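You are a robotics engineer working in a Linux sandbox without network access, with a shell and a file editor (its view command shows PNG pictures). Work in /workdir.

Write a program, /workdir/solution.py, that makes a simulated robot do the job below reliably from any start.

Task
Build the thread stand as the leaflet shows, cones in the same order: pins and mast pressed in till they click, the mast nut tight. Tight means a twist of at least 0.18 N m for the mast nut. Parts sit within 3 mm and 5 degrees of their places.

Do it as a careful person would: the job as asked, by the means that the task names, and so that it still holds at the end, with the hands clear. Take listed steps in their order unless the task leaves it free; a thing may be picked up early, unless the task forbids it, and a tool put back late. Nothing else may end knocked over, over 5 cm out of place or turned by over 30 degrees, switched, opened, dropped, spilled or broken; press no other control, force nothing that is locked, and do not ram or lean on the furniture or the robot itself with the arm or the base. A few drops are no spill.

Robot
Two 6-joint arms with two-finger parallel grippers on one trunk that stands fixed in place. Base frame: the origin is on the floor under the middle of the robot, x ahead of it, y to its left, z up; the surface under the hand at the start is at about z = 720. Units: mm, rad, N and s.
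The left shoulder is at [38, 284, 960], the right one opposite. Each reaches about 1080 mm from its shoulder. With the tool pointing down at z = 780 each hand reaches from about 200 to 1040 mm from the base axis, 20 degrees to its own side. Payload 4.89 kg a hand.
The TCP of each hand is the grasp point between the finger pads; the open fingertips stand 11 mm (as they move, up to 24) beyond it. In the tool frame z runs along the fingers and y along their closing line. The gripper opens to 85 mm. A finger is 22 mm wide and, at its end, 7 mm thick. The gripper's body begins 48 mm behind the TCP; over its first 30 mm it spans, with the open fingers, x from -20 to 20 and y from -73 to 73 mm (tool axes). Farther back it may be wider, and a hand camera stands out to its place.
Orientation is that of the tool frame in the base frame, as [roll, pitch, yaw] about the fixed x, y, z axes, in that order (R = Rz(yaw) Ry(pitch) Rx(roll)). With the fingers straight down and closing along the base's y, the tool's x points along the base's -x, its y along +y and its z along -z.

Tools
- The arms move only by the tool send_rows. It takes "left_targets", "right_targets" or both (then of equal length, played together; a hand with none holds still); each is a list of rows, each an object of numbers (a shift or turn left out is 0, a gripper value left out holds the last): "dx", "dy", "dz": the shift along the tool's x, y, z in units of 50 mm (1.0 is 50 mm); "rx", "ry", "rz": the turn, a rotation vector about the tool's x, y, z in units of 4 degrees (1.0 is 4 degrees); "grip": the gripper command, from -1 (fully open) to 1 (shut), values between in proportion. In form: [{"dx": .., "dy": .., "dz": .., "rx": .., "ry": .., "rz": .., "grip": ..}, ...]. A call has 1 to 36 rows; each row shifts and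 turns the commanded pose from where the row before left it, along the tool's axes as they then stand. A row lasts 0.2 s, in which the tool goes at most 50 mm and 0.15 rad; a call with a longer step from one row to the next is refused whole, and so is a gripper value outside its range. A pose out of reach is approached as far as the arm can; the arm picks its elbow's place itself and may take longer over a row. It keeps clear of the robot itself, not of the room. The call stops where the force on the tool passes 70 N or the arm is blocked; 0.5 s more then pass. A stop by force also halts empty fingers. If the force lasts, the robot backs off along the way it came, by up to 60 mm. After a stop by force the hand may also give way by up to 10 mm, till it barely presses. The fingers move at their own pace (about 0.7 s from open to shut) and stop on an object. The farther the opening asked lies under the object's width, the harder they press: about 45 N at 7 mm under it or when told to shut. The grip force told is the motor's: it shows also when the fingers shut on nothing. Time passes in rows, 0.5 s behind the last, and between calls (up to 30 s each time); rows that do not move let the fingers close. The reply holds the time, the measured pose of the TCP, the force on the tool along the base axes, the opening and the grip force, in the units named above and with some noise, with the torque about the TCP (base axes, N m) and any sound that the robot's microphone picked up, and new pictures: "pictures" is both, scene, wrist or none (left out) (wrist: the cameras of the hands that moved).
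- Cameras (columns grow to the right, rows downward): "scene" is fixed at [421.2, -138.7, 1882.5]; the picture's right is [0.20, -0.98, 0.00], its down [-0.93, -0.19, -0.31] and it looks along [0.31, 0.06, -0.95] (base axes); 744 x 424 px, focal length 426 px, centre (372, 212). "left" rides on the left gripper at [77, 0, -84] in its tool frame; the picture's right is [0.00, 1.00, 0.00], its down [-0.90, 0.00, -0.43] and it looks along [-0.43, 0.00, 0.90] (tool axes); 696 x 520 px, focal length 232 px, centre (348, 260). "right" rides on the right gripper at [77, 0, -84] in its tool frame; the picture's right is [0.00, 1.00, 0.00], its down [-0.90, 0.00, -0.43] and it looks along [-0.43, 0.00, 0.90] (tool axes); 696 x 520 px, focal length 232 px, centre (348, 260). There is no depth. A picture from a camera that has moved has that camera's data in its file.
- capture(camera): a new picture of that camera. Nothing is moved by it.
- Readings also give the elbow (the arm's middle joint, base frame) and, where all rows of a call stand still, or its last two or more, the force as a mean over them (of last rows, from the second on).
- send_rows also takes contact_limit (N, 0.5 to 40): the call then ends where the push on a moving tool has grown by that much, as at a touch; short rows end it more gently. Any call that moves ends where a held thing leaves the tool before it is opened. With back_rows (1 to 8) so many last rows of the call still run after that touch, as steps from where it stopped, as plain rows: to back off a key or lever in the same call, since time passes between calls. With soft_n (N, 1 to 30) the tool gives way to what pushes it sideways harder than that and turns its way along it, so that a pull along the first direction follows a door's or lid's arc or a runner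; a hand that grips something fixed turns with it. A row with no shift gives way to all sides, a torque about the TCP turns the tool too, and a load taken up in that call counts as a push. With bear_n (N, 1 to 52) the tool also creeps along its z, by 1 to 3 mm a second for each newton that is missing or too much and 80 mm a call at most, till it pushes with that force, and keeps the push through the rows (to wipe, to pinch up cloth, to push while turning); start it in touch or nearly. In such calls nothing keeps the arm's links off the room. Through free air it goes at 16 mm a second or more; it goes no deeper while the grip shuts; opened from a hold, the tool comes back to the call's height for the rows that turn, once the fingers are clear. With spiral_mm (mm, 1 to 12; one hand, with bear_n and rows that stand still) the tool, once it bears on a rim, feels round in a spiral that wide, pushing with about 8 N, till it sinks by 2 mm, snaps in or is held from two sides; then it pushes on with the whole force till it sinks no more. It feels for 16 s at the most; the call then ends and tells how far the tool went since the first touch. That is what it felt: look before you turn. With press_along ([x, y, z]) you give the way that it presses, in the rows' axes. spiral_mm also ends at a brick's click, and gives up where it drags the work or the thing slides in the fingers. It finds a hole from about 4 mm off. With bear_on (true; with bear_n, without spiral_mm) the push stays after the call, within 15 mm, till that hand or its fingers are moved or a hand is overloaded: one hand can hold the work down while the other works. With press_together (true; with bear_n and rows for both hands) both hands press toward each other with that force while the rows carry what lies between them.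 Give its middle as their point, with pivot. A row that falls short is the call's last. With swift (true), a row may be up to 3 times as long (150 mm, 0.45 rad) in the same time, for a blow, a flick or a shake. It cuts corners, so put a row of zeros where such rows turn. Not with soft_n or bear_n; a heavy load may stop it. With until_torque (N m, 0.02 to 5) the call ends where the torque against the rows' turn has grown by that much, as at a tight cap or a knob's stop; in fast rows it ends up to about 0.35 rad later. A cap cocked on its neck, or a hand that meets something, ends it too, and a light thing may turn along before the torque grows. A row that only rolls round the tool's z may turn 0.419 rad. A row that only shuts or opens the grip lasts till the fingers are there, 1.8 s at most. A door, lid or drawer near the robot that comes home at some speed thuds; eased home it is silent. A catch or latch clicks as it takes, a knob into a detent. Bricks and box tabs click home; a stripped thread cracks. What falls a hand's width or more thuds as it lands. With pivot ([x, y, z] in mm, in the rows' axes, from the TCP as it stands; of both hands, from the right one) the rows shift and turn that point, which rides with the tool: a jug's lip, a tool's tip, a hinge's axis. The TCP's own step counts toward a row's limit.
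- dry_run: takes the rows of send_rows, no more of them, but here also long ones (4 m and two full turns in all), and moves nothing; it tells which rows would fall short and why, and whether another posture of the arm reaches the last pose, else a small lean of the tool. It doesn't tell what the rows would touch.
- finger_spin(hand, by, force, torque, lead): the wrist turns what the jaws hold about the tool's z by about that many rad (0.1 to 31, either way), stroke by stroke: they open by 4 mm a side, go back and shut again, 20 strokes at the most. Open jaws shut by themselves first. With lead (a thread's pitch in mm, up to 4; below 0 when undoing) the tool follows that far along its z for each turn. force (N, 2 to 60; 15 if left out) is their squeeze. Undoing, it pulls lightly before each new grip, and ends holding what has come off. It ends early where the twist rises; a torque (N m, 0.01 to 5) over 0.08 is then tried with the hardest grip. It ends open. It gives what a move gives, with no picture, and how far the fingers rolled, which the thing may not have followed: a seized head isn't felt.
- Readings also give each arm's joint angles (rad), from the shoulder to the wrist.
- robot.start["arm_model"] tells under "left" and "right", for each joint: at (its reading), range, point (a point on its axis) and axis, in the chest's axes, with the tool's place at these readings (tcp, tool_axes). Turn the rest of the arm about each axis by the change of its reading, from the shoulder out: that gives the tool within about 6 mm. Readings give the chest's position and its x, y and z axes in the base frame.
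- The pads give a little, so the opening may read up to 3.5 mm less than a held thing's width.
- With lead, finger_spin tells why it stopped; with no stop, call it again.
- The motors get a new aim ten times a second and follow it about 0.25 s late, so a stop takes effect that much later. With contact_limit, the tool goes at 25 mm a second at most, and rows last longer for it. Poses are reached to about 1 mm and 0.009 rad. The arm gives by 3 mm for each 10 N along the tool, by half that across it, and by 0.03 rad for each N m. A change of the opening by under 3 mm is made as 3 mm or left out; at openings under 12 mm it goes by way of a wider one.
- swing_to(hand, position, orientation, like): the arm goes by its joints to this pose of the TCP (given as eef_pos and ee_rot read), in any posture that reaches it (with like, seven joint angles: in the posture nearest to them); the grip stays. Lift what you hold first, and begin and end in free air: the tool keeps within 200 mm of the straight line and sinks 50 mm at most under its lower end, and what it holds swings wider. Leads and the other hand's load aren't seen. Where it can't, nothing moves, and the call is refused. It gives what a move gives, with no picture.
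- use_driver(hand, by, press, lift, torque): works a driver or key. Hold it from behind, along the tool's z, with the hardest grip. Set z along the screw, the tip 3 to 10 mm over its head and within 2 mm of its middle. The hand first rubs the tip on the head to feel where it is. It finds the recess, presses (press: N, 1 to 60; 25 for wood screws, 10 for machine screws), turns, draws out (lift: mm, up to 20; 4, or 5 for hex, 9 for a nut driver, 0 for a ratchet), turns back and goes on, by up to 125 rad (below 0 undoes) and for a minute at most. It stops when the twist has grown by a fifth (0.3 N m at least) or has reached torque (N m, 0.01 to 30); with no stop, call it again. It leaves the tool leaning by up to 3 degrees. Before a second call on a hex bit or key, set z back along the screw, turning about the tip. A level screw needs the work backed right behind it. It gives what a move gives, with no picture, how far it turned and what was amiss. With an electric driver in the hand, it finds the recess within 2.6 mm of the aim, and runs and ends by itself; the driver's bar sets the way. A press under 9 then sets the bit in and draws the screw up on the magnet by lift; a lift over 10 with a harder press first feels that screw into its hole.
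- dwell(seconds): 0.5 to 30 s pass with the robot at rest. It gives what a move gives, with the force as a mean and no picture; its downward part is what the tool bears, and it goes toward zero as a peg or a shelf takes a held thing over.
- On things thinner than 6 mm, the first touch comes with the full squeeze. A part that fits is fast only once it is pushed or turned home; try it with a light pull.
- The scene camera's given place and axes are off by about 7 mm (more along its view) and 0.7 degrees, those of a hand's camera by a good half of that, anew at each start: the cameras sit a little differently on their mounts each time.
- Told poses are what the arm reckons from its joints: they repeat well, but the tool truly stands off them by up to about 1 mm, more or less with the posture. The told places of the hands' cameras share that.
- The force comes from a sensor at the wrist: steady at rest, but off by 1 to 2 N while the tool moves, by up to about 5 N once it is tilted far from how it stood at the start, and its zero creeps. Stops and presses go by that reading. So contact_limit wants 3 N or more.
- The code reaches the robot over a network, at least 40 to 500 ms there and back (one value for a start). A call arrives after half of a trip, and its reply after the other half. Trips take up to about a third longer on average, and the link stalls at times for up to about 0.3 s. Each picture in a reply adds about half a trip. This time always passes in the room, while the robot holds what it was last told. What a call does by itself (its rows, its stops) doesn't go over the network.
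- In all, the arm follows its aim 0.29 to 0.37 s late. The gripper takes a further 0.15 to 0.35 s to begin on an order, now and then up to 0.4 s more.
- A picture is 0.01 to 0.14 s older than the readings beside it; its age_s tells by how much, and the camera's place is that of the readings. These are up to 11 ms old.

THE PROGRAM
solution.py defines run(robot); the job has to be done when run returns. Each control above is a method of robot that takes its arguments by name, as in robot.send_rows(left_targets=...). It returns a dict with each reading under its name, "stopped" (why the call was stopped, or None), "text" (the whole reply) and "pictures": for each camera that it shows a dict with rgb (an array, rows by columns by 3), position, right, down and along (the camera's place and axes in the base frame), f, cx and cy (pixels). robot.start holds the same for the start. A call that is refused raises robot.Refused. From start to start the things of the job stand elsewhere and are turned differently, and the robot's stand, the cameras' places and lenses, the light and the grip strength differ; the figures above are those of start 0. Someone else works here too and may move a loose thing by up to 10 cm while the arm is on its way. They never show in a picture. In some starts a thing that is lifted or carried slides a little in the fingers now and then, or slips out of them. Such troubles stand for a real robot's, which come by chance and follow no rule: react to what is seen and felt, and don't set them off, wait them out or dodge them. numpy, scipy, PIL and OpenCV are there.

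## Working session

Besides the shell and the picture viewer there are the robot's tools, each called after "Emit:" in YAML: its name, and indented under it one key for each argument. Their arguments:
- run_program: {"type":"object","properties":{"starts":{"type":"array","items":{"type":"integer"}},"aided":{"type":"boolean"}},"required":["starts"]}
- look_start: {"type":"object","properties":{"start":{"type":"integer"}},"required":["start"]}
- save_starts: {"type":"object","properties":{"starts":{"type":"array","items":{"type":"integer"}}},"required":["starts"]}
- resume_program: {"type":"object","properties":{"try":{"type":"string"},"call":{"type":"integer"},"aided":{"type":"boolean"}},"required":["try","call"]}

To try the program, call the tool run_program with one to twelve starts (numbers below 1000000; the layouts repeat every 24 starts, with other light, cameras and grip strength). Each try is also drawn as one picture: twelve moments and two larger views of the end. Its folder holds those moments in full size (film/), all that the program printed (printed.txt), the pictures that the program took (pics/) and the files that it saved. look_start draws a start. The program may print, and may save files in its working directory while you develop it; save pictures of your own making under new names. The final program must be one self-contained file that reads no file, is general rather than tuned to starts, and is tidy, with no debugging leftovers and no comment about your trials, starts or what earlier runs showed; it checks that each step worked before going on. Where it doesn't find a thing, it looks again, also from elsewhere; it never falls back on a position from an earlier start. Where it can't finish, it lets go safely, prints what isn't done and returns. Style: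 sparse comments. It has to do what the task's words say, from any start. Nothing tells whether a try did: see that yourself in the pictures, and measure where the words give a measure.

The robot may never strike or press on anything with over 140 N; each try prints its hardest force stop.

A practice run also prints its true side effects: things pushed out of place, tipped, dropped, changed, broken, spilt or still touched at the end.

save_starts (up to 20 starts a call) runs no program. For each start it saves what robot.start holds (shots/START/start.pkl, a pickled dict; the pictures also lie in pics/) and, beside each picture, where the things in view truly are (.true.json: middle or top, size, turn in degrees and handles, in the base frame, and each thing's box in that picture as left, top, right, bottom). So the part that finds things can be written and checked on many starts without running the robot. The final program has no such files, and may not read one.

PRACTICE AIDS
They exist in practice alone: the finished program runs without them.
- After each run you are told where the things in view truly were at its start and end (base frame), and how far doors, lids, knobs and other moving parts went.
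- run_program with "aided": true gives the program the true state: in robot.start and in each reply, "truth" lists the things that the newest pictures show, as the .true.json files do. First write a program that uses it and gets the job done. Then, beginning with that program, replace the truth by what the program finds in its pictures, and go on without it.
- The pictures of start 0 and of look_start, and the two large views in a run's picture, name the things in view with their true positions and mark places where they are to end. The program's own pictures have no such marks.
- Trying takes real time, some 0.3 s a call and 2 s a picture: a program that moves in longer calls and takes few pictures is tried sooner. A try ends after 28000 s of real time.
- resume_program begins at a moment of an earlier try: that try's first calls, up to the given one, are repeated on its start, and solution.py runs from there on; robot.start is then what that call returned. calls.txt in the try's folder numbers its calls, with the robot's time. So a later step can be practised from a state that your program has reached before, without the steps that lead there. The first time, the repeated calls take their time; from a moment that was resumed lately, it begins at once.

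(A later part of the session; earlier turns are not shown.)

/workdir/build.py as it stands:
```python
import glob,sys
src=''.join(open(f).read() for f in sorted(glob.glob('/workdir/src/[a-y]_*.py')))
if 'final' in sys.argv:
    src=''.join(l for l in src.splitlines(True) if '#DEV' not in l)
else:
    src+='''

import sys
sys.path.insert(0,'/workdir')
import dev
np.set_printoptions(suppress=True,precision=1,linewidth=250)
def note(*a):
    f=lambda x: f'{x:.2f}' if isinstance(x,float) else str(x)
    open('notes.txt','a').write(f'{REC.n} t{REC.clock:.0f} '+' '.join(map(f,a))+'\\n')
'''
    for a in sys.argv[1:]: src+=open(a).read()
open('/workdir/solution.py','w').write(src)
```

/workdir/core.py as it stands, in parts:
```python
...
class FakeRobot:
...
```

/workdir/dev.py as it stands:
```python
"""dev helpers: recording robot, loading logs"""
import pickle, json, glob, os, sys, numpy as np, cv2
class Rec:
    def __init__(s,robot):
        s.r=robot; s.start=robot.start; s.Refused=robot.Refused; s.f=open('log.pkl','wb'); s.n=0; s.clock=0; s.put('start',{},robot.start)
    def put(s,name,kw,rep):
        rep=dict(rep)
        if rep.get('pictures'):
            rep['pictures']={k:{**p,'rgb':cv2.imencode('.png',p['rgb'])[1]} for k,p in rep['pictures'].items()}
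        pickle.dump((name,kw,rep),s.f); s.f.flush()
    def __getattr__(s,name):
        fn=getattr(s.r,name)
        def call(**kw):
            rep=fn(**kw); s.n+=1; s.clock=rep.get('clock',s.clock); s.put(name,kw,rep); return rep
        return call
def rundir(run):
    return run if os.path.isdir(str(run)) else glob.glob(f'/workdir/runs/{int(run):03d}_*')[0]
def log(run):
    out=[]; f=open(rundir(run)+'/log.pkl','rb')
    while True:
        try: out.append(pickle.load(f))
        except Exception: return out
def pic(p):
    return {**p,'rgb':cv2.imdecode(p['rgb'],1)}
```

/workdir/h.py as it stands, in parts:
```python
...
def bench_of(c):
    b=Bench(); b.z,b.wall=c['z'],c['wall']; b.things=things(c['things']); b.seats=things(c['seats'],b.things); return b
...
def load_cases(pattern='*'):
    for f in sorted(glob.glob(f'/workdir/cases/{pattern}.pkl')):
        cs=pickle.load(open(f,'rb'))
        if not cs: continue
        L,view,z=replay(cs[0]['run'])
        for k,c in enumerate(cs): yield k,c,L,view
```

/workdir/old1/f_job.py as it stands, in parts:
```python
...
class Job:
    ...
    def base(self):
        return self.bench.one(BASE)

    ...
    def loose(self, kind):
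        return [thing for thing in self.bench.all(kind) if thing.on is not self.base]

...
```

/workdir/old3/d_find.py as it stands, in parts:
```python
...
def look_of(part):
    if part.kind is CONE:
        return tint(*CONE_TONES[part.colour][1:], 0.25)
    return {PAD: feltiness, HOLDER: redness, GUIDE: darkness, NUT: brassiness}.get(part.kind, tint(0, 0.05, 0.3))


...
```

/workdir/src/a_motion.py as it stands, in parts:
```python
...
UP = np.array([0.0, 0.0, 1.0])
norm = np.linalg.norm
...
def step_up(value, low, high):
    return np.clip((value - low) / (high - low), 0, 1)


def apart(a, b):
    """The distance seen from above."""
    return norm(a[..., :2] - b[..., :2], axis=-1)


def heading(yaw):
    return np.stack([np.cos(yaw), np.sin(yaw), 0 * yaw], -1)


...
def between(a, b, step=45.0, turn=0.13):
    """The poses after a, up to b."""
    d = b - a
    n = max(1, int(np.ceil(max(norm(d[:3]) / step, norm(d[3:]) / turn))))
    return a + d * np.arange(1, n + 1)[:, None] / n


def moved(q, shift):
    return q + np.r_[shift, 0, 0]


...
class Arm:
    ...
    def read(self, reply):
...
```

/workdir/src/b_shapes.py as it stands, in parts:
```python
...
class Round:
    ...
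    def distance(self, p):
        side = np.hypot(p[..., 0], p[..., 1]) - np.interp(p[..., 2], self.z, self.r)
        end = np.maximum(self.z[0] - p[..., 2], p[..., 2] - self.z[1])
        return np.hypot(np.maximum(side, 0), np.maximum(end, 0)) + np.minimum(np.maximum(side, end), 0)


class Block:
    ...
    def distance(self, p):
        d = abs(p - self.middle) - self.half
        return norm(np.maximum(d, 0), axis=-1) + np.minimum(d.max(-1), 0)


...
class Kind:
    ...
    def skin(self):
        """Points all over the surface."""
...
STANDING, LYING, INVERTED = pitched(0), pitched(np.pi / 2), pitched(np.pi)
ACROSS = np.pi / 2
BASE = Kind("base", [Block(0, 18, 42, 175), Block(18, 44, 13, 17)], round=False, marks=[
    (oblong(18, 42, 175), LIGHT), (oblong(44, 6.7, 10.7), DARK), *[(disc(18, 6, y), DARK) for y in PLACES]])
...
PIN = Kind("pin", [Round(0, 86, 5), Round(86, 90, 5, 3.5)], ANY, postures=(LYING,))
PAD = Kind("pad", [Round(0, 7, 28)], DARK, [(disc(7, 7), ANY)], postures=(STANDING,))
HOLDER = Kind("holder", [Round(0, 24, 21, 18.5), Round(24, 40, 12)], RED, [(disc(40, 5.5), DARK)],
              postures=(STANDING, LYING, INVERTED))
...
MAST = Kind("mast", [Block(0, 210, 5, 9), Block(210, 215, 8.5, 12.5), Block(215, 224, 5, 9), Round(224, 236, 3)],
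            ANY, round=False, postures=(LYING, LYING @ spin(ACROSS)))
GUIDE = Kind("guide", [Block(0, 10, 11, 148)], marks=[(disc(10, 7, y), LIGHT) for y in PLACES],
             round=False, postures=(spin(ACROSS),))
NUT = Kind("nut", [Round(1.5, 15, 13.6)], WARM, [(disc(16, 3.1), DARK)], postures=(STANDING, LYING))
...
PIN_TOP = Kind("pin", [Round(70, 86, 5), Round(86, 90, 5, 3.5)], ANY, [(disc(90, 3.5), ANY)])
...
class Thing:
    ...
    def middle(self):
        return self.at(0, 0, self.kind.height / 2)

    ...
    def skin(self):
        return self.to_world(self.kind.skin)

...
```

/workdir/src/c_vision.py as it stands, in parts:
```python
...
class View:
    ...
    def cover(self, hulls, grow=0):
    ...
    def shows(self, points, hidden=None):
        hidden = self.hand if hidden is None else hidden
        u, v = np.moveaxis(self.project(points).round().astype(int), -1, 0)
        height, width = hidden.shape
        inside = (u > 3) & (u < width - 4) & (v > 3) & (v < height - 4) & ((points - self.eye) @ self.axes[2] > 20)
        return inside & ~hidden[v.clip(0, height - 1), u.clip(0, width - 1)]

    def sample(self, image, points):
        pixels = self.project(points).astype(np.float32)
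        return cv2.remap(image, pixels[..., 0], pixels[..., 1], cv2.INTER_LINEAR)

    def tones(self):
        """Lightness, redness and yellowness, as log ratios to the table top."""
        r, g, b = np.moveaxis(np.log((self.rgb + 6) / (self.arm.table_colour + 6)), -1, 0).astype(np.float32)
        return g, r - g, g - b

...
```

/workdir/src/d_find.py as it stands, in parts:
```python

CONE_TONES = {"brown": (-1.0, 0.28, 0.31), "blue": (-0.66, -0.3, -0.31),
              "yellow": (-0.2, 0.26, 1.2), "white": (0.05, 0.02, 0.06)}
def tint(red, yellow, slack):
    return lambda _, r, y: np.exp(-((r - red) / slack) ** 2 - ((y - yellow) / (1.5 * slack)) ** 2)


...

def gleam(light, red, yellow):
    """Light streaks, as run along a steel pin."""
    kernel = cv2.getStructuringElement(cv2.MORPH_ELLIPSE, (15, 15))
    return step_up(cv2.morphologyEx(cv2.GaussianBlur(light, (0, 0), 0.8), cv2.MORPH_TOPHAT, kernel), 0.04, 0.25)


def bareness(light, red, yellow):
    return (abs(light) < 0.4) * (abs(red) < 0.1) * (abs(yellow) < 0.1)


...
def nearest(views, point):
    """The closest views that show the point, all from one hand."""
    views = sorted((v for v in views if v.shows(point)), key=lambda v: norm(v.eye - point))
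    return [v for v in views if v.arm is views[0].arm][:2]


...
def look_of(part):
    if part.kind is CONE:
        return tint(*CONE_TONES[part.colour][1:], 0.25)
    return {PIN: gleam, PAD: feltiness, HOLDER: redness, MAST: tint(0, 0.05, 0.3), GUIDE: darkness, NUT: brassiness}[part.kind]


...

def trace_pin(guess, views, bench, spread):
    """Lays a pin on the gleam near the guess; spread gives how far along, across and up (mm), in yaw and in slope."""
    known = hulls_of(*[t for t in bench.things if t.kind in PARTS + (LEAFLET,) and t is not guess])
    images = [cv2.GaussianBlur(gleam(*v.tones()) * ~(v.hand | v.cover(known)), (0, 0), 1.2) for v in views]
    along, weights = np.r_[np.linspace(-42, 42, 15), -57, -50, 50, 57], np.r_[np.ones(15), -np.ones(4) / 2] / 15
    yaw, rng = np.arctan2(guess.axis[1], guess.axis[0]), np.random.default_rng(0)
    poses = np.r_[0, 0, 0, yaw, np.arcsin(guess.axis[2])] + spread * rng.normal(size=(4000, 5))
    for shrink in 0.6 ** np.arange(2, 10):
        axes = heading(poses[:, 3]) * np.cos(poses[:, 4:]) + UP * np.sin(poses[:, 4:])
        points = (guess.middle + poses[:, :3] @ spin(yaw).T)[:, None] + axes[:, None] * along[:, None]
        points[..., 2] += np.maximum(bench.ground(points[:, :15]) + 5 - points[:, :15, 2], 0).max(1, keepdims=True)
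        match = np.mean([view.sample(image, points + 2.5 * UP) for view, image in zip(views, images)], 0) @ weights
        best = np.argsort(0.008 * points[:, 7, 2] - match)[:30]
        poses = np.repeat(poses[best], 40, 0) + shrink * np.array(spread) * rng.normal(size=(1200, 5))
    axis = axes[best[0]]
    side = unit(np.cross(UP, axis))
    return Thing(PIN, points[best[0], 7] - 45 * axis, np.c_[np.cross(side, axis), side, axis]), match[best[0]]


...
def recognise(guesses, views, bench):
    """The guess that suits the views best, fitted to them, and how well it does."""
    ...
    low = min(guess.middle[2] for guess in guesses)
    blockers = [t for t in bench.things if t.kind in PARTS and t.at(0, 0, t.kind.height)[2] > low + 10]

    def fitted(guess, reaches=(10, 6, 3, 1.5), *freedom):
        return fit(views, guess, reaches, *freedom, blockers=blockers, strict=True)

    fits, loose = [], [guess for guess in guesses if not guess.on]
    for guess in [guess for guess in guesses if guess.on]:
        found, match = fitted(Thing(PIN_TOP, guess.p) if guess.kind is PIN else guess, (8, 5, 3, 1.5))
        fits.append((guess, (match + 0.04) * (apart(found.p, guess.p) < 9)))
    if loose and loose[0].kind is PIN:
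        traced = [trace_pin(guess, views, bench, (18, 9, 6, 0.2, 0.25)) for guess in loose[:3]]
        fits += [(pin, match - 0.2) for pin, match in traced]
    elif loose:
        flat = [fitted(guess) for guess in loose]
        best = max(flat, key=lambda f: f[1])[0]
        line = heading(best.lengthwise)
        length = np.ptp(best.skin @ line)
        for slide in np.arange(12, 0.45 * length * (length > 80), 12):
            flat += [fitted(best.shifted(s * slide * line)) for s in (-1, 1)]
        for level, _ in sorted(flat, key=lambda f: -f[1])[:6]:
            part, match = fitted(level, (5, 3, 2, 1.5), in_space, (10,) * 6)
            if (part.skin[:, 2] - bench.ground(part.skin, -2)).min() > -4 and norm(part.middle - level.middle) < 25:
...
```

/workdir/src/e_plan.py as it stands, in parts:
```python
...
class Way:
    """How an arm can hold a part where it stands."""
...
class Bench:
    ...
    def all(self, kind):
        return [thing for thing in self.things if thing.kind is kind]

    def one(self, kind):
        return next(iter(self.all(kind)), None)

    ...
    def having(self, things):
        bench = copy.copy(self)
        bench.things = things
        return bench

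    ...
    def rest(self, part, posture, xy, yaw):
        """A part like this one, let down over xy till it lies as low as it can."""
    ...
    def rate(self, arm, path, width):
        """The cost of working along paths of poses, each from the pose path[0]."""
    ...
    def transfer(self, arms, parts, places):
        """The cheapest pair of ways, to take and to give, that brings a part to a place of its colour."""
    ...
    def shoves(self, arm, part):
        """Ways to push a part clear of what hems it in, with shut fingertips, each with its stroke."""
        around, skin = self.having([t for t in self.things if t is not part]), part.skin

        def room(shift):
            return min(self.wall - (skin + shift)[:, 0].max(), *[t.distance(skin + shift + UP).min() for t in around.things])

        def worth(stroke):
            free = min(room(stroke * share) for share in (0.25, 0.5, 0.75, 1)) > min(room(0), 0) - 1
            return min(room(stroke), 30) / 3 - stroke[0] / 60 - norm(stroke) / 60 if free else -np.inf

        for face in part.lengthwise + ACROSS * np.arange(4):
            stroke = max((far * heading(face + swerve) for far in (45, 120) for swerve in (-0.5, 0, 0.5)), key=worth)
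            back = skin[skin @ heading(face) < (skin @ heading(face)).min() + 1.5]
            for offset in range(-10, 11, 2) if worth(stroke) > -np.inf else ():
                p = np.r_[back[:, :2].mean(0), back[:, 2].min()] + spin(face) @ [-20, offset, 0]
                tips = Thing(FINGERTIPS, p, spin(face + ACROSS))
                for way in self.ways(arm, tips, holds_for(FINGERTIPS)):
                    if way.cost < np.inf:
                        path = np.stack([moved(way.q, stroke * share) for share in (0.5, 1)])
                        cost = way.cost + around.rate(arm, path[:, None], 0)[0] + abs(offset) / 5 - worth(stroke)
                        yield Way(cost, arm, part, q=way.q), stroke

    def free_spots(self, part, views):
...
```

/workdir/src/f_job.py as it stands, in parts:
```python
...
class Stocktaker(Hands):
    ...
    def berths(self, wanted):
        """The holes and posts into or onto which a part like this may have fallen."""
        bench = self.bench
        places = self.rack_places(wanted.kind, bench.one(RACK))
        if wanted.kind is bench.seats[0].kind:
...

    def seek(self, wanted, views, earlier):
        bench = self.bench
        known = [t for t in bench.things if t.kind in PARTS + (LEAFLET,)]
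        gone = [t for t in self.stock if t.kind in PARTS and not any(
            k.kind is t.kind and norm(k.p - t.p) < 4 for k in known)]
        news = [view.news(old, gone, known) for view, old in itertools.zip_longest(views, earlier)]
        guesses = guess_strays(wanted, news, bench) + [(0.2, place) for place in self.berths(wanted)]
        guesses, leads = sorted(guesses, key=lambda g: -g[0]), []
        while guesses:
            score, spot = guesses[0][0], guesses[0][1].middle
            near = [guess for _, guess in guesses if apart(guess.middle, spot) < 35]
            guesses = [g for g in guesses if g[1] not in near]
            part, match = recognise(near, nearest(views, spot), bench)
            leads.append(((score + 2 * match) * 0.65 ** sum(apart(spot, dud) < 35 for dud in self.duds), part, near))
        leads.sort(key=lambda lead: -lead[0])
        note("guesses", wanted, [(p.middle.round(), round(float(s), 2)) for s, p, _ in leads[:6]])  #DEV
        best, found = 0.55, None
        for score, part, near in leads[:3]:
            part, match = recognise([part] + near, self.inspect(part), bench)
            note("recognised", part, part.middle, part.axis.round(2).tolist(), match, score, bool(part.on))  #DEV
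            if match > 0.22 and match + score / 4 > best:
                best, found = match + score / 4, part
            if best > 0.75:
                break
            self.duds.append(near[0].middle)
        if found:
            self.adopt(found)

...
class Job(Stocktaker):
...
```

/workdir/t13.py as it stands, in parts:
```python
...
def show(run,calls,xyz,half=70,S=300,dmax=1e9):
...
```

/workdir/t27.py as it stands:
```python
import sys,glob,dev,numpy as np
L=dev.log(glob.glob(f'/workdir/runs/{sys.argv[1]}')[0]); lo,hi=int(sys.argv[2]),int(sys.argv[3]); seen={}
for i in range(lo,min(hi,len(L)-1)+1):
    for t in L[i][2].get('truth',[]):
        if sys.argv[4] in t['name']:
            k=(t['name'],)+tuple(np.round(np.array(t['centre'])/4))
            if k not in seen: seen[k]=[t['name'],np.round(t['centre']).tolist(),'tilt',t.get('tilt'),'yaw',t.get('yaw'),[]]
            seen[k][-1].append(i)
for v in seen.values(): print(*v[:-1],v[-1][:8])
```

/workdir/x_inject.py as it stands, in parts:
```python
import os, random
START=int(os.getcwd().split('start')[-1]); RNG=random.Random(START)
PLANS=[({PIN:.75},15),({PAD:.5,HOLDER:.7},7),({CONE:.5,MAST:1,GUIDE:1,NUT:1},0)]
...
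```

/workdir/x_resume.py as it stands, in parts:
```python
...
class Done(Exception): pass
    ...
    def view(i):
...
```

```bash
cd /workdir; python - <<'E'
p='src/d_find.py'; s=open(p).read()
a=s.index('def gleam'); b=s.index('def bareness')
s=s[:a]+'''def gleam(pixels):
    """Light streaks up to that wide, as run along a steel pin."""
    kernel = cv2.getStructuringElement(cv2.MORPH_ELLIPSE, (int(pixels) | 1,) * 2)
    return lambda light, *_: step_up(cv2.morphologyEx(cv2.GaussianBlur(light, (0, 0), 0.8), cv2.MORPH_TOPHAT, kernel),
                                     0.04, 0.25)


'''+s[b:]
s=s.replace('''    images = [cv2.GaussianBlur(gleam(*v.tones()) * ~(v.hand | v.cover(known)), (0, 0), 1.2) for v in views]
''','''    images = [gleam(2 + 10 * v.f / norm(v.eye - guess.middle))(*v.tones()) * v.fresh * ~(v.hand | v.cover(known))
              for v in views]
    images = [cv2.GaussianBlur(image, (0, 0), 1) for image in images]
''')
s=s.replace("PIN: gleam,","PIN: eval(os.environ.get('LOOK','gleam(7)')),").replace("CONE_TONES = {","import os\nCONE_TONES = {")
s=s.replace("part, match = recognise(near","XXX")
open(p,'w').write(s)
p='src/f_job.py'; s=open(p).read()
s=s.replace("part, match = recognise(near, nearest(views, spot), bench)","part, match = recognise(near, nearest(news if wanted.kind is PIN else views, spot), bench)")
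open(p,'w').write(s)
E
(KIND=pin python t32.py '0*' > e1.log 2>&1 &  KIND=pin LOOK='tint(0,0.05,0.3)' python t32.py '0*' > e2.log 2>&1; wait); cat e1.log e2.log
```

```text
t77 0  pin [0] leads 0.47@265 0.43@442 0.28@1 0.20@519 0.20@338 rec 0.14@265 t0 rec 0.11@442 t0 rec 0.67@1 t0 ADOPT@1.3 4s
100 0  pin [90] leads 0.61@303 0.50@260 0.47@2 0.20@218 0.20@223 rec 0.21@303 t0 rec 0.15@260 t0 rec 0.68@1 t90 ADOPT@1.4 5s
102 0  pin [90] leads 0.81@176 0.68@258 0.65@207 0.63@3 0.40@194 rec 0.31@176 t0 rec 0.24@258 t0 rec 0.22@207 t0 4s
102 1  pin [90] leads 0.74@6 0.63@102 0.61@103 0.50@341 0.38@256 rec 0.76@1 t90 ADOPT@1.3 4s
102 2  pin [90] leads 0.96@118 0.90@2 0.67@142 0.51@219 0.50@206 rec 0.38@118 t0 rec 0.76@1 t90 ADOPT@1.2 5s
102 3  pin [90] leads 1.41@51 0.46@154 0.38@206 0.28@238 0.20@275 rec 0.60@50 t0 ADOPT@50.4 4s
102 6  pin [90] leads 0.98@2 0.96@178 0.47@90 0.38@364 0.28@407 rec 0.73@2 t89 ADOPT@1.9 4s
103 0  pin [0] leads 1.49@1 0.72@179 0.20@403 0.20@330 0.20@235 rec 0.70@1 t0 ADOPT@0.8 4s
108 0  pin [90] leads 0.72@112 0.63@337 0.59@12 0.28@230 0.28@154 rec 0.26@112 t0 rec 0.12@337 t0 rec 0.65@3 t90 ADOPT@2.5 5s
112 0  pin [0] leads 1.52@2 0.39@377 0.20@453 0.20@276 0.20@209 rec 0.60@2 t0 ADOPT@2.0 4s
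117 0  pin [72] leads 1.06@22 0.88@305 0.65@126 0.55@86 0.36@72 rec 0.40@7 t109 rec 0.34@305 t0 rec 0.23@126 t0 ADOPT@7.3 4s
117 1  pin [90] leads 0.85@2 0.78@109 0.77@85 0.75@182 0.53@87 rec 0.72@2 t90 ADOPT@1.8 4s
117 6  pin [90] leads 0.90@285 0.58@275 0.49@318 0.20@361 0.20@405 rec 0.35@284 t0 rec 0.19@276 t0 rec 0.15@319 t0 ADOPT@284.4 4s
t99 0  pin [90] leads 0.63@133 0.43@286 0.38@2 0.20@364 0.20@179 rec 0.21@133 t0 rec 0.11@286 t0 rec 0.73@0 t90 ADOPT@0.4 4s
t99 1  pin [90] leads 0.85@32 0.68@226 0.46@262 0.41@182 0.20@76 rec 0.57@1 t90 ADOPT@1.1 4s
t99 2  pin [90] leads 0.80@293 0.60@248 0.46@145 0.41@197 0.40@150 rec 0.30@293 t0 rec 0.20@249 t0 rec 0.13@145 t0 4s
t99 3  pin [90] leads 0.76@312 0.61@267 0.44@149 0.41@1 0.39@140 rec 0.28@312 t0 rec 0.20@268 t0 rec 0.12@149 t0 4s
t99 4  pin [90] leads 0.72@144 0.67@185 0.61@105 0.46@1 0.20@278 rec 0.18@144 t0 rec 0.11@185 t0 rec 0.29@105 t0 5s
t77 0  pin [0] leads 0.47@265 0.43@442 0.28@1 0.20@519 0.20@338 rec 0.14@265 t0 rec 0.11@442 t0 rec 0.67@1 t0 ADOPT@1.3 5s
100 0  pin [90] leads 0.82@8 0.61@303 0.50@260 0.49@2 0.20@218 rec 0.68@2 t90 ADOPT@1.6 5s
102 0  pin [90] leads 1.03@3 0.81@176 0.68@258 0.67@4 0.65@207 rec 0.73@1 t90 ADOPT@1.0 5s
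102 1  pin [90] leads 1.15@6 0.80@6 0.63@102 0.61@103 0.50@341 rec 0.76@1 t90 ADOPT@1.4 5s
102 2  pin [90] leads 1.26@1 0.96@118 0.67@142 0.51@219 0.50@206 rec 0.76@1 t90 ADOPT@1.2 7s
102 3  pin [90] leads 1.46@51 0.46@154 0.38@206 0.28@238 0.20@275 rec 0.60@50 t0 ADOPT@50.4 6s
102 6  pin [90] leads 1.33@5 1.16@178 0.99@3 0.97@2 0.47@90 rec 0.73@2 t89 ADOPT@1.7 6s
103 0  pin [0] leads 1.49@1 0.72@179 0.20@403 0.20@330 0.20@235 rec 0.70@1 t0 ADOPT@0.8 4s
108 0  pin [90] leads 1.02@17 0.72@112 0.69@0 0.63@12 0.63@337 rec 0.65@3 t90 ADOPT@2.6 5s
112 0  pin [0] leads 1.52@2 0.39@377 0.20@453 0.20@276 0.20@209 rec 0.60@2 t0 ADOPT@2.0 4s
117 0  pin [72] leads 1.51@26 1.14@26 0.88@305 0.68@10 0.65@126 rec 0.39@3 t107 ADOPT@3.1 5s
117 1  pin [90] leads 1.56@54 1.13@2 0.83@1 0.78@109 0.77@85 rec 0.28@25 t57 rec 0.72@1 t90 ADOPT@1.4 7s
117 6  pin [90] leads 0.90@285 0.58@275 0.49@318 0.46@2 0.22@9 rec 0.35@284 t0 rec 0.19@276 t0 rec 0.15@319 t0 ADOPT@284.4 5s
t99 0  pin [90] leads 0.76@1 0.63@133 0.43@286 0.41@1 0.41@1 rec 0.73@0 t90 ADOPT@0.4 5s
t99 1  pin [90] leads 1.21@32 0.68@226 0.63@7 0.46@262 0.41@182 rec 0.57@1 t90 ADOPT@1.0 6s
t99 2  pin [90] leads 0.80@293 0.67@1 0.60@248 0.46@145 0.41@197 rec 0.30@293 t0 rec 0.70@1 t90 ADOPT@0.9 6s
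t99 3  pin [90] leads 0.90@1 0.76@312 0.61@267 0.55@1 0.49@6 rec 0.71@1 t90 ADOPT@0.6 5s
t99 4  pin [90] leads 0.97@58 0.86@1 0.72@144 0.67@185 0.61@105 rec 0.77@1 t90 ADOPT@0.7 5s
```

```bash
cd /workdir; python - <<'E'
p='src/d_find.py'; s=open(p).read()
s=s.replace("PIN: eval(os.environ.get('LOOK','gleam(7)')),","").replace("import os\nCONE_TONES = {","CONE_TONES = {")
s=s.replace('''    return { PAD: feltiness, HOLDER: redness, MAST: tint(0, 0.05, 0.3), GUIDE: darkness, NUT: brassiness}[part.kind]''','''    return {PAD: feltiness, HOLDER: redness, GUIDE: darkness, NUT: brassiness}.get(part.kind, tint(0, 0.05, 0.3))''')
s=s.replace(" * v.fresh * ~(v.hand"," * ~(v.hand")
s=s.replace('''def trace_pin''','''def novelty(thing, news):
    """How much the pictures have changed where the thing's upper part would show."""
    points = thing.skin[thing.skin[:, 2] > thing.middle[2]]
    changes = [view.sample(view.fresh.astype(np.float32), points[None])[0][view.shows(points)] for view in news]
    return np.concatenate(changes + [[0.3]]).mean()


def trace_pin''')
open(p,'w').write(s)
p='src/f_job.py'; s=open(p).read()
s=s.replace("nearest(news if wanted.kind is PIN else views, spot)","nearest(views, spot)")
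s=s.replace("[(0.2, place) for place in self.berths(wanted)]","[(novelty(place, news) - 0.3, place) for place in self.berths(wanted)]")
open(p,'w').write(s)
E
grep -n "def look_of" -A4 src/d_find.py; (KIND=pin python t32.py '020_start10*' > e1.log 2>&1 &  (KIND=pin python t32.py '020_start[19][19]*'; KIND=pin python t32.py '019*') > e2.log 2>&1; wait); cat e1.log e2.log
```

```text
128:def look_of(part):
129-    if part.kind is CONE:
130-        return tint(*CONE_TONES[part.colour][1:], 0.25)
131-    return {PAD: feltiness, HOLDER: redness, GUIDE: darkness, NUT: brassiness}.get(part.kind, tint(0, 0.05, 0.3))
132-
100 0  pin [90] leads 1.02@303 0.93@260 0.92@2 0.59@2 0.54@218 rec 0.21@303 t0 rec 0.15@260 t0 rec 0.68@1 t90 ADOPT@1.4 6s
102 0  pin [90] leads 1.55@194 1.22@1 0.85@1 0.84@2 0.32@176 rec 0.50@194 t0 ADOPT@194.0 5s
102 1  pin [90] leads 1.37@2 1.21@48 1.07@341 1.02@2 0.61@256 rec 0.76@1 t90 ADOPT@1.4 5s
102 2  pin [90] leads 1.69@179 1.63@2 0.54@118 0.42@142 0.41@52 rec 0.52@178 t0 ADOPT@178.3 5s
102 3  pin [90] leads 1.54@51 0.91@26 0.84@238 0.34@206 0.25@275 rec 0.60@50 t0 ADOPT@50.4 6s
102 6  pin [90] leads 1.69@7 1.35@7 1.33@7 1.16@178 0.74@364 rec 0.73@2 t89 ADOPT@1.7 6s
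103 0  pin [0] leads 1.87@1 0.23@179 -0.29@235 -0.29@330 -0.30@403 rec 0.70@1 t0 ADOPT@0.8 4s
108 0  pin [90] leads 1.29@7 1.08@112 0.96@1 0.90@7 0.13@337 rec 0.65@3 t90 ADOPT@2.6 5s
112 0  pin [0] leads 1.86@2 -0.11@377 -0.30@209 -0.30@276 -0.30@453 rec 0.60@2 t0 ADOPT@2.0 4s
117 0  pin [72] leads 1.72@23 1.59@25 0.89@22 0.40@305 0.19@126 rec 0.39@7 t71 ADOPT@7.3 5s
117 1  pin [90] leads 1.57@43 1.52@1 1.22@1 1.16@85 0.94@87 rec 0.36@12 t76 ADOPT@12.2 7s
117 6  pin [90] leads 0.74@13 0.56@6 0.53@11 0.42@285 0.36@65 rec 0.48@2 t90 rec 0.48@8 t90 rec 0.48@8 t90 ADOPT@1.9 7s
t99 0  pin [90] leads 1.06@133 0.90@4 0.55@4 0.55@4 -0.07@286 rec 0.21@133 t0 rec 0.73@0 t90 ADOPT@0.4 5s
t99 1  pin [90] leads 1.27@9 0.94@9 0.65@5 0.19@226 -0.03@262 rec 0.57@1 t90 ADOPT@1.0 6s
t99 2  pin [90] leads 1.03@248 0.88@2 0.54@2 0.49@2 0.30@293 rec 0.20@249 t0 rec 0.70@1 t90 ADOPT@0.8 6s
t99 3  pin [90] leads 1.03@6 0.68@0 0.62@1 0.28@312 0.11@267 rec 0.71@1 t90 ADOPT@1.0 5s
t99 4  pin [90] leads 1.24@52 1.17@1 1.05@105 0.85@1 0.32@144 rec 0.77@1 t90 ADOPT@0.7 5s
t77 0  pin [0] leads 1.74@1 -0.03@265 -0.07@442 -0.29@338 -0.30@519 rec 0.67@1 t0 ADOPT@1.3 5s
```

```bash
cd /workdir; python - <<'E'
p='src/d_find.py'; s=open(p).read()
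s=s.replace('''        traced = [trace_pin(guess, views, bench, (18, 9, 6, 0.2, 0.25)) for guess in loose[:3]]
''','''        traced = [trace_pin(guess, views, bench, (18, 9, 6, 0.2, 0.25)) for guess in loose[:3]]
        for spread in ((25, 9, 6, 0.2, 0.25), (20, 3, 3, 0.05, 0.1)):
            traced.append(trace_pin(max(traced, key=lambda f: f[1])[0], views, bench, spread))
''')
open(p,'w').write(s)
p='src/f_job.py'; s=open(p).read()
s=s.replace('''        leads.sort(key=lambda lead: -lead[0])
''','''        leads.sort(key=lambda lead: -lead[0])
        leads = [a for i, a in enumerate(leads) if all(apart(a[1].middle, b[1].middle) > 20 for b in leads[:i])]
''')
open(p,'w').write(s)
E
(KIND=pin python t32.py '020_start10*' > e1.log 2>&1 &  (KIND=pin python t32.py '020_start[19][19]*'; KIND=pin python t32.py '019*') > e2.log 2>&1; wait); cat e1.log e2.log
```

```text
100 0  pin [90] leads 1.02@303 0.93@260 0.92@2 0.54@218 -0.20@299 rec 0.21@303 t0 rec 0.15@260 t0 rec 0.68@1 t90 ADOPT@1.4 7s
102 0  pin [90] leads 1.55@194 1.22@1 0.32@176 0.19@258 0.15@207 rec 0.50@194 t0 ADOPT@194.0 5s
102 1  pin [90] leads 1.37@2 1.21@48 1.07@341 0.61@256 0.17@102 rec 0.76@1 t90 ADOPT@1.2 6s
102 2  pin [90] leads 1.69@179 1.63@2 0.54@118 0.42@142 0.28@219 rec 0.52@178 t0 ADOPT@178.3 7s
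102 3  pin [90] leads 1.54@51 0.91@26 0.84@238 0.34@206 0.25@275 rec 0.60@50 t0 ADOPT@50.4 5s
102 6  pin [90] leads 1.69@6 1.16@178 0.74@364 0.27@407 0.21@450 rec 0.73@2 t89 ADOPT@1.8 7s
103 0  pin [0] leads 1.87@1 0.23@179 -0.29@235 -0.29@330 -0.30@403 rec 0.70@1 t0 ADOPT@0.8 4s
108 0  pin [90] leads 1.29@13 1.08@112 0.13@337 -0.22@154 -0.22@230 rec 0.65@3 t90 ADOPT@2.5 6s
112 0  pin [0] leads 1.86@2 -0.11@377 -0.30@209 -0.30@276 -0.30@453 rec 0.60@2 t0 ADOPT@2.0 4s
117 0  pin [72] leads 1.72@23 0.40@305 0.19@126 -0.08@72 -0.21@228 rec 0.40@7 t71 ADOPT@7.4 6s
117 1  pin [90] leads 1.57@43 1.52@1 1.16@85 0.94@87 0.45@109 rec 0.72@2 t90 ADOPT@1.9 8s
117 6  pin [90] leads 0.74@13 0.42@285 0.36@65 0.09@275 0.01@318 rec 0.48@2 t90 rec 0.35@284 t0 rec 0.75@113 t139 ADOPT@112.7 7s
t99 0  pin [90] leads 1.06@133 0.90@4 -0.07@286 -0.23@106 -0.30@364 rec 0.21@133 t0 rec 0.73@0 t90 ADOPT@0.4 6s
t99 1  pin [90] leads 1.27@9 0.19@226 -0.03@262 -0.09@182 -0.23@156 rec 0.57@1 t90 ADOPT@1.1 7s
t99 2  pin [90] leads 1.03@248 0.88@2 0.30@293 0.18@186 0.03@145 rec 0.20@249 t0 rec 0.70@1 t90 ADOPT@0.8 8s
t99 3  pin [90] leads 1.03@6 0.28@312 0.11@267 -0.06@149 -0.11@140 rec 0.71@1 t90 ADOPT@0.6 6s
t99 4  pin [90] leads 1.24@52 1.17@1 1.05@105 0.32@144 0.18@185 rec 0.77@1 t90 ADOPT@0.7 6s
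t77 0  pin [0] leads 1.74@1 -0.03@265 -0.07@442 -0.29@338 -0.30@519 rec 0.67@1 t0 ADOPT@1.3 5s
```

```bash
cd /workdir; grep -h "recognised pin.*True" runs/0{19,20}*/notes.txt | awk '{print $(NF-2)}' | sort -n | tr '\n' ' '; echo; cat x_inject.py; python build.py x_resume.py
```

```text
1.0] 1.0] 1.0] 1.0] 1.0] 1.0] 1.0] 1.0] 1.0] 1.0] 1.0] 1.0] 1.0] 1.0] 1.0] 1.0] 1.0] 1.0] 1.0] 1.0] 1.0] 1.0] 1.0] 1.0] 1.0] 1.0] 1.0] 1.0] 1.0] 1.0] 1.0] 1.0] 1.0] 1.0] 1.0] 1.0] 1.0] 1.0] 1.0] 1.0] 1.0] 1.0] 1.0] 1.0] 1.0] 1.0] 1.0] 1.0] 1.0] 1.0] 1.0] 1.0] 1.0] 1.0] 1.0] 1.0] 1.0] 1.0] 1.0] 1.0] 1.0] 1.0] 1.0] 1.0] 1.0] 1.0] 1.0] 1.0] 1.0] 1.0] 1.0] 1.0] 1.0] 1.0] 1.0] 1.0] 1.0] 1.0] 1.0] 1.0] 1.0] 1.0] 1.0] 1.0] 
import os, random
START=int(os.getcwd().split('start')[-1]); RNG=random.Random(START)
PLANS=[({PIN:.75},15),({PAD:.5,HOLDER:.7},7),({CONE:.5,MAST:1,GUIDE:1,NUT:1},0)]
ODDS,STOP=PLANS[START%3]; LIMIT=2100
_carry=Hands.carry; LAST=[None]
def carry(self,arm,goal):
    key=len(self.bench.seats)
    if RNG.random()<ODDS.get(arm.held.kind,0)*(1 if key!=LAST[0] else .15):
        LAST[0]=key
        corners=[arm.aim,*self.bench.low_route(arm,goal)[0]]
        poses=np.concatenate([between(a,b,26) for a,b in zip(corners,corners[1:])])[:36]
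        k=RNG.randrange(max(len(poses)-2,1)); rows=arm.rows(poses[:k+4]); rows[k]['grip']=1-(arm.hold[0].width+6)/42.5
        note('INJECT',arm.held,arm.held.carried(poses[min(k+1,len(poses)-1),:3],tool_axes(poses[min(k+1,len(poses)-1)])).p)
        arm.send(rows); arm.wait(1); arm.shut_width=99
        self.move(arm,arm.aim)
    _carry(self,arm,goal)
Hands.carry=carry
_step=Job.step
class Done(Exception): pass
def step(self):
    if len(self.bench.seats)<=STOP and STOP or REC.clock>LIMIT: raise Done
    _step(self)
Job.step=step
_run=run
def run(robot):
    try: _run(robot)
    except Done: print('stopped')
```

```bash
cd /workdir; grep -h "recognised pin.*True" runs/0{19,20}*/notes.txt | head -3;  grep -h "recognised pin.*True" runs/0{19,20}*/notes.txt | awk '{print $(NF-1)}' | sort -n | tr '\n' ' '
```

```text
274 t515 recognised pin [ 936.3 -214.5  770.1] [0.0, 0.0, 1.0] 0.24 True
283 t538 recognised pin [ 933.1 -259.3  770.1] [0.0, 0.0, 1.0] 0.21 True
293 t565 recognised pin [ 926.5 -349.1  770.1] [0.0, 0.0, 1.0] 0.18 True
0.07 0.08 0.08 0.09 0.09 0.11 0.11 0.11 0.11 0.12 0.12 0.12 0.12 0.13 0.13 0.14 0.14 0.15 0.15 0.16 0.16 0.16 0.17 0.17 0.18 0.18 0.18 0.18 0.18 0.18 0.18 0.19 0.19 0.19 0.19 0.20 0.20 0.20 0.20 0.21 0.21 0.21 0.21 0.21 0.21 0.22 0.22 0.22 0.22 0.22 0.22 0.22 0.22 0.22 0.22 0.22 0.22 0.22 0.22 0.23 0.23 0.23 0.23 0.23 0.23 0.23 0.23 0.23 0.24 0.24 0.24 0.24 0.24 0.24 0.25 0.25 0.25 0.25 0.25 0.26 0.60 0.67 0.70 0.72 
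```

```bash
cd /workdir; python - <<'E'
p='src/d_find.py'; s=open(p).read()
s=s.replace('''        found, match = fitted(Thing(PIN_TOP, guess.p) if guess.kind is PIN else guess, (8, 5, 3, 1.5))
        fits.append((guess, (match + 0.04) * (apart(found.p, guess.p) < 9)))
''','''        exposed, bias = (Thing(PIN_TOP, guess.p), -0.05) if guess.kind is PIN else (guess, 0.04)
        found, match = fitted(exposed, (8, 5, 3, 1.5))
        fits.append((guess, (match + bias) * (apart(found.p, guess.p) < 9)))
''')
open(p,'w').write(s)
E
python build.py x_resume.py
```

```text
(no output)
```

Emit:
resume_program:
  try: "020_start102"
  call: 669
  aided: true

```text
start 102: the program ran to its end; ended at 1969 s after 363 calls; force stops 0; side effects: none; picture: runs/022_start102/film.png
truly, at the start (base frame, mm): felt pad middle [676.0, -348.0, 741.0], turned 23.0 degrees; cone holder middle [511.0, 306.0, 740.0], turned -24.0 degrees; brown thread cone middle [785.0, 311.0, 778.0], turned 68.0 degrees; felt pad middle [711.0, -431.0, 741.0], turned 23.0 degrees; cone holder middle [703.0, 412.0, 740.0], turned -28.0 degrees; blue thread cone middle [644.0, 226.0, 778.0], turned -58.0 degrees; felt pad middle [756.0, -315.0, 741.0], turned 23.0 degrees; cone holder middle [734.0, 209.0, 740.0], turned -100.0 degrees; yellow thread cone middle [1000.0, 485.0, 778.0], turned 167.0 degrees; felt pad middle [791.0, -398.0, 741.0], turned 23.0 degrees; cone holder middle [871.0, 169.0, 740.0], turned -88.0 degrees; white thread cone middle [939.0, 60.0, 778.0], turned 163.0 degrees; thread guide middle [615.0, -61.0, 743.0], turned -107.0 degrees; spool pin middle [898.0, -269.0, 771.0], turned -3.0 degrees; spool pin middle [896.0, -314.0, 771.0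], turned -3.0 degrees; spool pin middle [893.0, -359.0, 771.0], turned -3.0 degrees
truly, at the end (base frame, mm): felt pad middle [676.0, -348.0, 741.0], turned 23.0 degrees; cone holder middle [511.0, 306.0, 740.0], turned -24.0 degrees; brown thread cone middle [785.0, 311.0, 778.0], turned 68.0 degrees; felt pad middle [711.0, -431.0, 741.0], turned 23.0 degrees; cone holder middle [703.0, 412.0, 740.0], turned -28.0 degrees; blue thread cone middle [644.0, 226.0, 778.0], turned -58.0 degrees; felt pad middle [756.0, -315.0, 741.0], turned 23.0 degrees; cone holder middle [734.0, 209.0, 740.0], turned -100.0 degrees; yellow thread cone middle [1000.0, 485.0, 778.0], turned 167.0 degrees; felt pad middle [791.0, -398.0, 741.0], turned 23.0 degrees; cone holder middle [871.0, 169.0, 740.0], turned -88.0 degrees; white thread cone middle [939.0, 60.0, 778.0], turned 163.0 degrees; thread guide middle [615.0, -61.0, 743.0], turned -107.0 degrees; spool pin middle [746.0, 105.0, 771.0], turned -42.0 degrees; spool pin middle [805.0, 49.0, 725.0], turned 173.0 degrees; spool pin middle [747.0, -165.0, 771.0], turned 25.0 degrees
stopped 1
```

```bash
cd /workdir; d=$(ls -d runs/022*); grep -v stock $d/notes.txt | cut -c1-200; python t27.py 022_start102 0 999 "spool pin"
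```

```text
0 t0 guesses pin [(array([801.,  84., 726.]), 1.62), (array([746., -85., 772.]), 1.18), (array([ 894., -361.,  772.]), 0.27), (array([ 899., -271.,  772.]), 0.21), (array([746.,  25., 772.]), 0.02), (
10 t1249 recognised pin [801.6  78.6 725.6] [0.02, -1.0, -0.0] 0.74 1.62 False
10 t1249 ==== pin inf inf None None None
10 t1249 shove pin -2.88 left [810.6  13.8 747.8   0.    0. ] [20.9 39.8  0. ]
14 t1260 locate pin [ 1.  -1.6  0. ] -1.37 0.84
16 t1262 locate pin [-0.5 -1.3  0. ] 2.06 0.87
18 t1266 reach pin left [811.8  10.9 747.8   0.    0. ] [-0.  -0.7  0.2] False [ 0.1 -0.8  0.7]
58 t1325 guesses pin [(array([801.,  83., 726.]), 1.46), (array([ 899., -271.,  772.]), 0.28), (array([746., -85., 772.]), 0.22), (array([ 896., -316.,  772.]), 0.21), (array([ 894., -361.,  772.]), -
68 t1361 recognised pin [801.6  78.7 725.6] [0.01, -1.0, -0.0] 0.74 1.46 False
68 t1361 ==== pin inf inf None None None
68 t1361 shove pin -2.19 left [808.8 143.8 746.3   0.    0. ] [ 22.1 -39.2  -0. ]
72 t1372 locate pin [ 0.  -1.4  0. ] -1.38 0.69
74 t1374 locate pin [-0.   0.7  0. ] 0.52 0.66
76 t1378 reach pin left [809.  143.  746.3   0.    0. ] [ 0.  -0.1 -0. ] False [-0.6 -0.4  1.1]
116 t1437 guesses pin [(array([801.,  80., 726.]), 1.43), (array([746., -85., 772.]), 0.34), (array([ 899., -271.,  772.]), 0.31), (array([ 896., -316.,  772.]), 0.03), (array([ 894., -361.,  772.]), 
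126 t1473 recognised pin [801.9  75.  725.6] [-0.0, -1.0, 0.0] 0.74 1.43 False
126 t1473 ==== pin inf inf None None None
126 t1473 shove pin -0.18 right [807.2  10.  750.2   3.1  -0.3] [21.6 39.5  0. ]
131 t1494 locate pin [ 1.  -1.3  0. ] -1.90 0.82
133 t1496 locate pin [-0.2  0.8  0. ] 0.43 0.88
135 t1500 reach pin right [806.4   9.5 750.2   3.1  -0.3] [-0.6 -0.1  0.2] False [-0.5 -1.9  0.3]
176 t1564 guesses pin [(array([801.,  79., 726.]), 1.39), (array([746., -85., 772.]), 0.27), (array([ 899., -271.,  772.]), 0.26), (array([746.,  25., 772.]), 0.04), (array([ 894., -361.,  772.]), 0.0
186 t1596 recognised pin [802.1  73.2 725.6] [0.0, 1.0, -0.0] 0.74 1.39 False
186 t1596 ==== pin inf inf None None None
186 t1596 shove pin -0.29 left [807.1   8.2 748.6  -3.1  -0.3] [21.8 39.4  0. ]
190 t1615 locate pin [-1.5  0.9  0. ] -1.43 0.79
192 t1617 locate pin [0.4 1.  0. ] 0.51 0.86
194 t1621 reach pin left [805.9  10.  748.6  -3.2  -0.3] [-0.3  0.1  0.1] False [-0.2  0.   0.7]
234 t1683 guesses pin [(array([801.,  79., 726.]), 1.36), (array([746., -85., 772.]), 0.38), (array([ 899., -271.,  772.]), 0.11), (array([ 894., -361.,  772.]), 0.03), (array([746.,  25., 772.]), 0.0
244 t1717 recognised pin [802.1  75.8 725.6] [0.0, 1.0, 0.0] 0.74 1.36 False
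244 t1717 ==== pin inf inf None None None
244 t1717 shove pin 1.72 left [795.7 140.8 752.   -0.    0.3] [ 21.4 -39.6   0. ]
248 t1730 locate pin [-1.  -0.7  0. ] -0.12 0.70
250 t1732 locate pin [ 1.6 -0.4  0. ] 0.24 0.45
252 t1736 reach pin left [796.1 139.7 752.   -0.    0.3] [ 0.3 -0.   0.3] False [ 0.2 -0.4  0.5]
292 t1795 guesses pin [(array([804.,  56., 726.]), 1.26), (array([746., -85., 772.]), 0.35), (array([ 899., -271.,  772.]), 0.22), (array([746.,  25., 772.]), 0.03), (array([ 896., -316.,  772.]), 0.0
302 t1833 recognised pin [805.   50.7 725.6] [0.1, 1.0, -0.0] 0.73 1.26 False
302 t1833 ==== pin inf inf None None None
302 t1833 shove pin -0.14 right [808.6 -15.  746.3   3.    0. ] [25.3 37.2  0. ]
307 t1853 locate pin [-0.  -2.1  0. ] 0.31 0.88
309 t1855 locate pin [ 1.1 -0.8  0. ] -0.09 0.94
311 t1859 reach pin right [809.8 -17.8 746.3   3.    0. ] [ 0.  -1.2  0.3] False [-0.4 -1.8  0.7]
352 t1928 guesses pin [(array([805.,  57., 726.]), 1.36), (array([ 896., -316.,  772.]), 0.35), (array([747., -85., 772.]), 0.28), (array([ 899., -271.,  772.]), 0.24), (array([ 894., -360.,  772.]), 
362 t1963 recognised pin [805.3  50.8 725.6] [0.11, 0.99, 0.0] 0.73 1.36 False
spool pin [746.0, 105.0, 771.0] tilt 1 yaw -42.0 [0, 1, 2, 3, 4, 5, 6, 7]
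spool pin [802.0, 77.0, 725.0] tilt 90 yaw 180.0 [0, 1, 2, 3, 4, 5, 6, 7]
spool pin [747.0, -165.0, 771.0] tilt 179 yaw 25.0 [0, 1, 2, 3, 4, 5, 6, 7]
spool pin [803.0, 74.0, 725.0] tilt 90 yaw 179.0 [77, 78, 79, 80, 81, 82, 83, 84]
spool pin [805.0, 49.0, 725.0] tilt 90 yaw 173.0 [253, 254, 255, 256, 257, 258, 259, 260]
```

```bash
cd /workdir; python - <<'E'
p='src/e_plan.py'; s=open(p).read()
a=s.index('        def room(shift):'); b=s.index('            back = skin[')
s=s[:a]+'''        def room(shift):
            points = skin + shift + UP
            return np.min([self.wall - points[:, 0]] + [t.distance(points) for t in around.things], 0)

        def worth(stroke):
            free = min(room(stroke * share).min() for share in np.linspace(0.1, 1, 8)) > min(room(0).min(), 0) - 1
            return min(np.percentile(room(stroke), 55), 30) / 2 - stroke[0] / 60 - norm(stroke) / 60 if free else -np.inf

        for face in part.lengthwise + ACROSS * np.arange(4):
            stroke = max((far * heading(face) for far in (45, 90, 135, 180)), key=worth)
'''+s[b:]
s=s.replace('''                        path = np.stack([moved(way.q, stroke * share) for share in (0.5, 1)])
                        cost = way.cost + around.rate(arm, path[:, None], 0)[0] + abs(offset) / 5 - worth(stroke)
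                        yield Way(cost, arm, part, q=way.q), stroke
''','''                        path = between(way.q, moved(way.q, stroke + 12 * heading(face)), 25)
                        cost = way.cost + around.rate(arm, path[:, None], 0)[0] + abs(offset) / 3 - worth(stroke)
                        yield Way(cost, arm, part, q=way.q), path[-1, :3] - way.q[:3]
''')
open(p,'w').write(s)
E
cat > t39.py <<'E'
from h import *
for k,c,L,view in load_cases('020_start102'):
    if k!=6: continue
    b=bench_of(c); j=Job(FakeRobot(L[0][2])); base=b.one(BASE); print(base.p)
    for xy,yaw in (((802,77),np.pi/2),((805,50),1.46),((793.5,-30),np.pi/2),((698,0),np.pi/2),((855,-350),np.pi/2)):
        pin=b.rest(Thing(PIN,np.zeros(3)),LYING,np.array(xy,float),yaw); bb=b.having(b.things+[pin]); t0=time.time()
        take,give=bb.transfer(j.arms,[pin],[s for s in b.seats if s.kind is PIN])
        sh=sorted([s for a in j.arms for s in bb.shoves(a,pin)],key=lambda s:s[0].cost)
        print(pin.middle,take.cost,[(round(w.cost,1),w.arm.side,w.q.round(1).tolist(),s.round().tolist()) for w,s in sh[:2]],f'{time.time()-t0:.0f}s')
E
python t39.py
```

```text
[746.17 -30.14 720.59]
[802.    77.   725.59] inf [(np.float64(-6.4), 'left', [810.0, 12.0, 746.3, 0.0, 0.0], [0.0, 102.0, 0.0]), (np.float64(-6.1), 'left', [812.0, 12.0, 746.3, 0.0, 0.0], [0.0, 102.0, 0.0])] 2s
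[805.    50.   725.59] 17.79121125063914 [(np.float64(-4.0), 'left', [807.8, -15.7, 746.3, -0.1, 0.0], [11.0, 101.0, 0.0]), (np.float64(-3.3), 'left', [805.8, -15.5, 746.3, -0.1, 0.0], [11.0, 101.0, 0.0])] 2s
[793.5  -30.   725.59] inf [(np.float64(3.9), 'right', [801.5, -95.0, 746.3, -0.0, 0.0], [0.0, 192.0, 0.0]), (np.float64(4.4), 'left', [801.5, -95.0, 746.3, -0.0, 0.0], [0.0, 192.0, 0.0])] 2s
[698.     0.   725.59] inf [(np.float64(6.1), 'right', [690.0, -65.0, 746.3, 0.0, 0.0], [0.0, 192.0, 0.0]), (np.float64(6.1), 'left', [690.0, -65.0, 746.3, 0.0, 0.0], [0.0, 192.0, 0.0])] 2s
[ 855.   -350.    725.59] inf [(np.float64(-0.7), 'right', [845.0, -415.0, 749.8, -0.0, 0.0], [0.0, 147.0, 0.0]), (np.float64(0.3), 'right', [840.3, -415.0, 748.6, -0.0, 0.3], [0.0, 147.0, 0.0])] 1s
```

```bash
cd /workdir; sed -i 's/for offset in range(-10, 11, 2) if worth/for offset in range(-8, 9, 2) if worth/' src/e_plan.py; echo '{"run":"020_start102","case":6,"parts":1,"limit":420}' > resume.json; python build.py x_resume.py
```

```text
(no output)
```

Emit:
resume_program:
  try: "020_start102"
  call: 669
  aided: true

```text
start 102: the program ran to its end; ended at 1488 s after 141 calls; force stops 0; side effects: none; picture: runs/023_start102/film.png
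truly, at the start (base frame, mm): felt pad middle [676.0, -348.0, 741.0], turned 23.0 degrees; cone holder middle [511.0, 306.0, 740.0], turned -24.0 degrees; brown thread cone middle [785.0, 311.0, 778.0], turned 68.0 degrees; felt pad middle [711.0, -431.0, 741.0], turned 23.0 degrees; cone holder middle [703.0, 412.0, 740.0], turned -28.0 degrees; blue thread cone middle [644.0, 226.0, 778.0], turned -58.0 degrees; felt pad middle [756.0, -315.0, 741.0], turned 23.0 degrees; cone holder middle [734.0, 209.0, 740.0], turned -100.0 degrees; yellow thread cone middle [1000.0, 485.0, 778.0], turned 167.0 degrees; felt pad middle [791.0, -398.0, 741.0], turned 23.0 degrees; cone holder middle [871.0, 169.0, 740.0], turned -88.0 degrees; white thread cone middle [939.0, 60.0, 778.0], turned 163.0 degrees; thread guide middle [615.0, -61.0, 743.0], turned -107.0 degrees; spool pin middle [898.0, -269.0, 771.0], turned -3.0 degrees; spool pin middle [896.0, -314.0, 771.0], turned -3.0 degrees; spool pin middle [893.0, -359.0, 771.0], turned -3.0 degrees
truly, at the end (base frame, mm): felt pad middle [676.0, -348.0, 741.0], turned 23.0 degrees; cone holder middle [511.0, 306.0, 740.0], turned -24.0 degrees; brown thread cone middle [785.0, 311.0, 778.0], turned 68.0 degrees; felt pad middle [711.0, -431.0, 741.0], turned 23.0 degrees; cone holder middle [703.0, 412.0, 740.0], turned -28.0 degrees; blue thread cone middle [644.0, 226.0, 778.0], turned -58.0 degrees; felt pad middle [756.0, -315.0, 741.0], turned 23.0 degrees; cone holder middle [734.0, 209.0, 740.0], turned -100.0 degrees; yellow thread cone middle [1000.0, 485.0, 778.0], turned 167.0 degrees; felt pad middle [791.0, -398.0, 741.0], turned 23.0 degrees; cone holder middle [871.0, 169.0, 740.0], turned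 -88.0 degrees; white thread cone middle [939.0, 60.0, 778.0], turned 163.0 degrees; thread guide middle [615.0, -61.0, 743.0], turned -107.0 degrees; spool pin middle [746.0, 105.0, 771.0], turned -42.0 degrees; spool pin middle [508.0, 110.0, 725.0], turned 91.0 degrees; spool pin middle [747.0, -165.0, 771.0], turned 25.0 degrees
stopped 0
```

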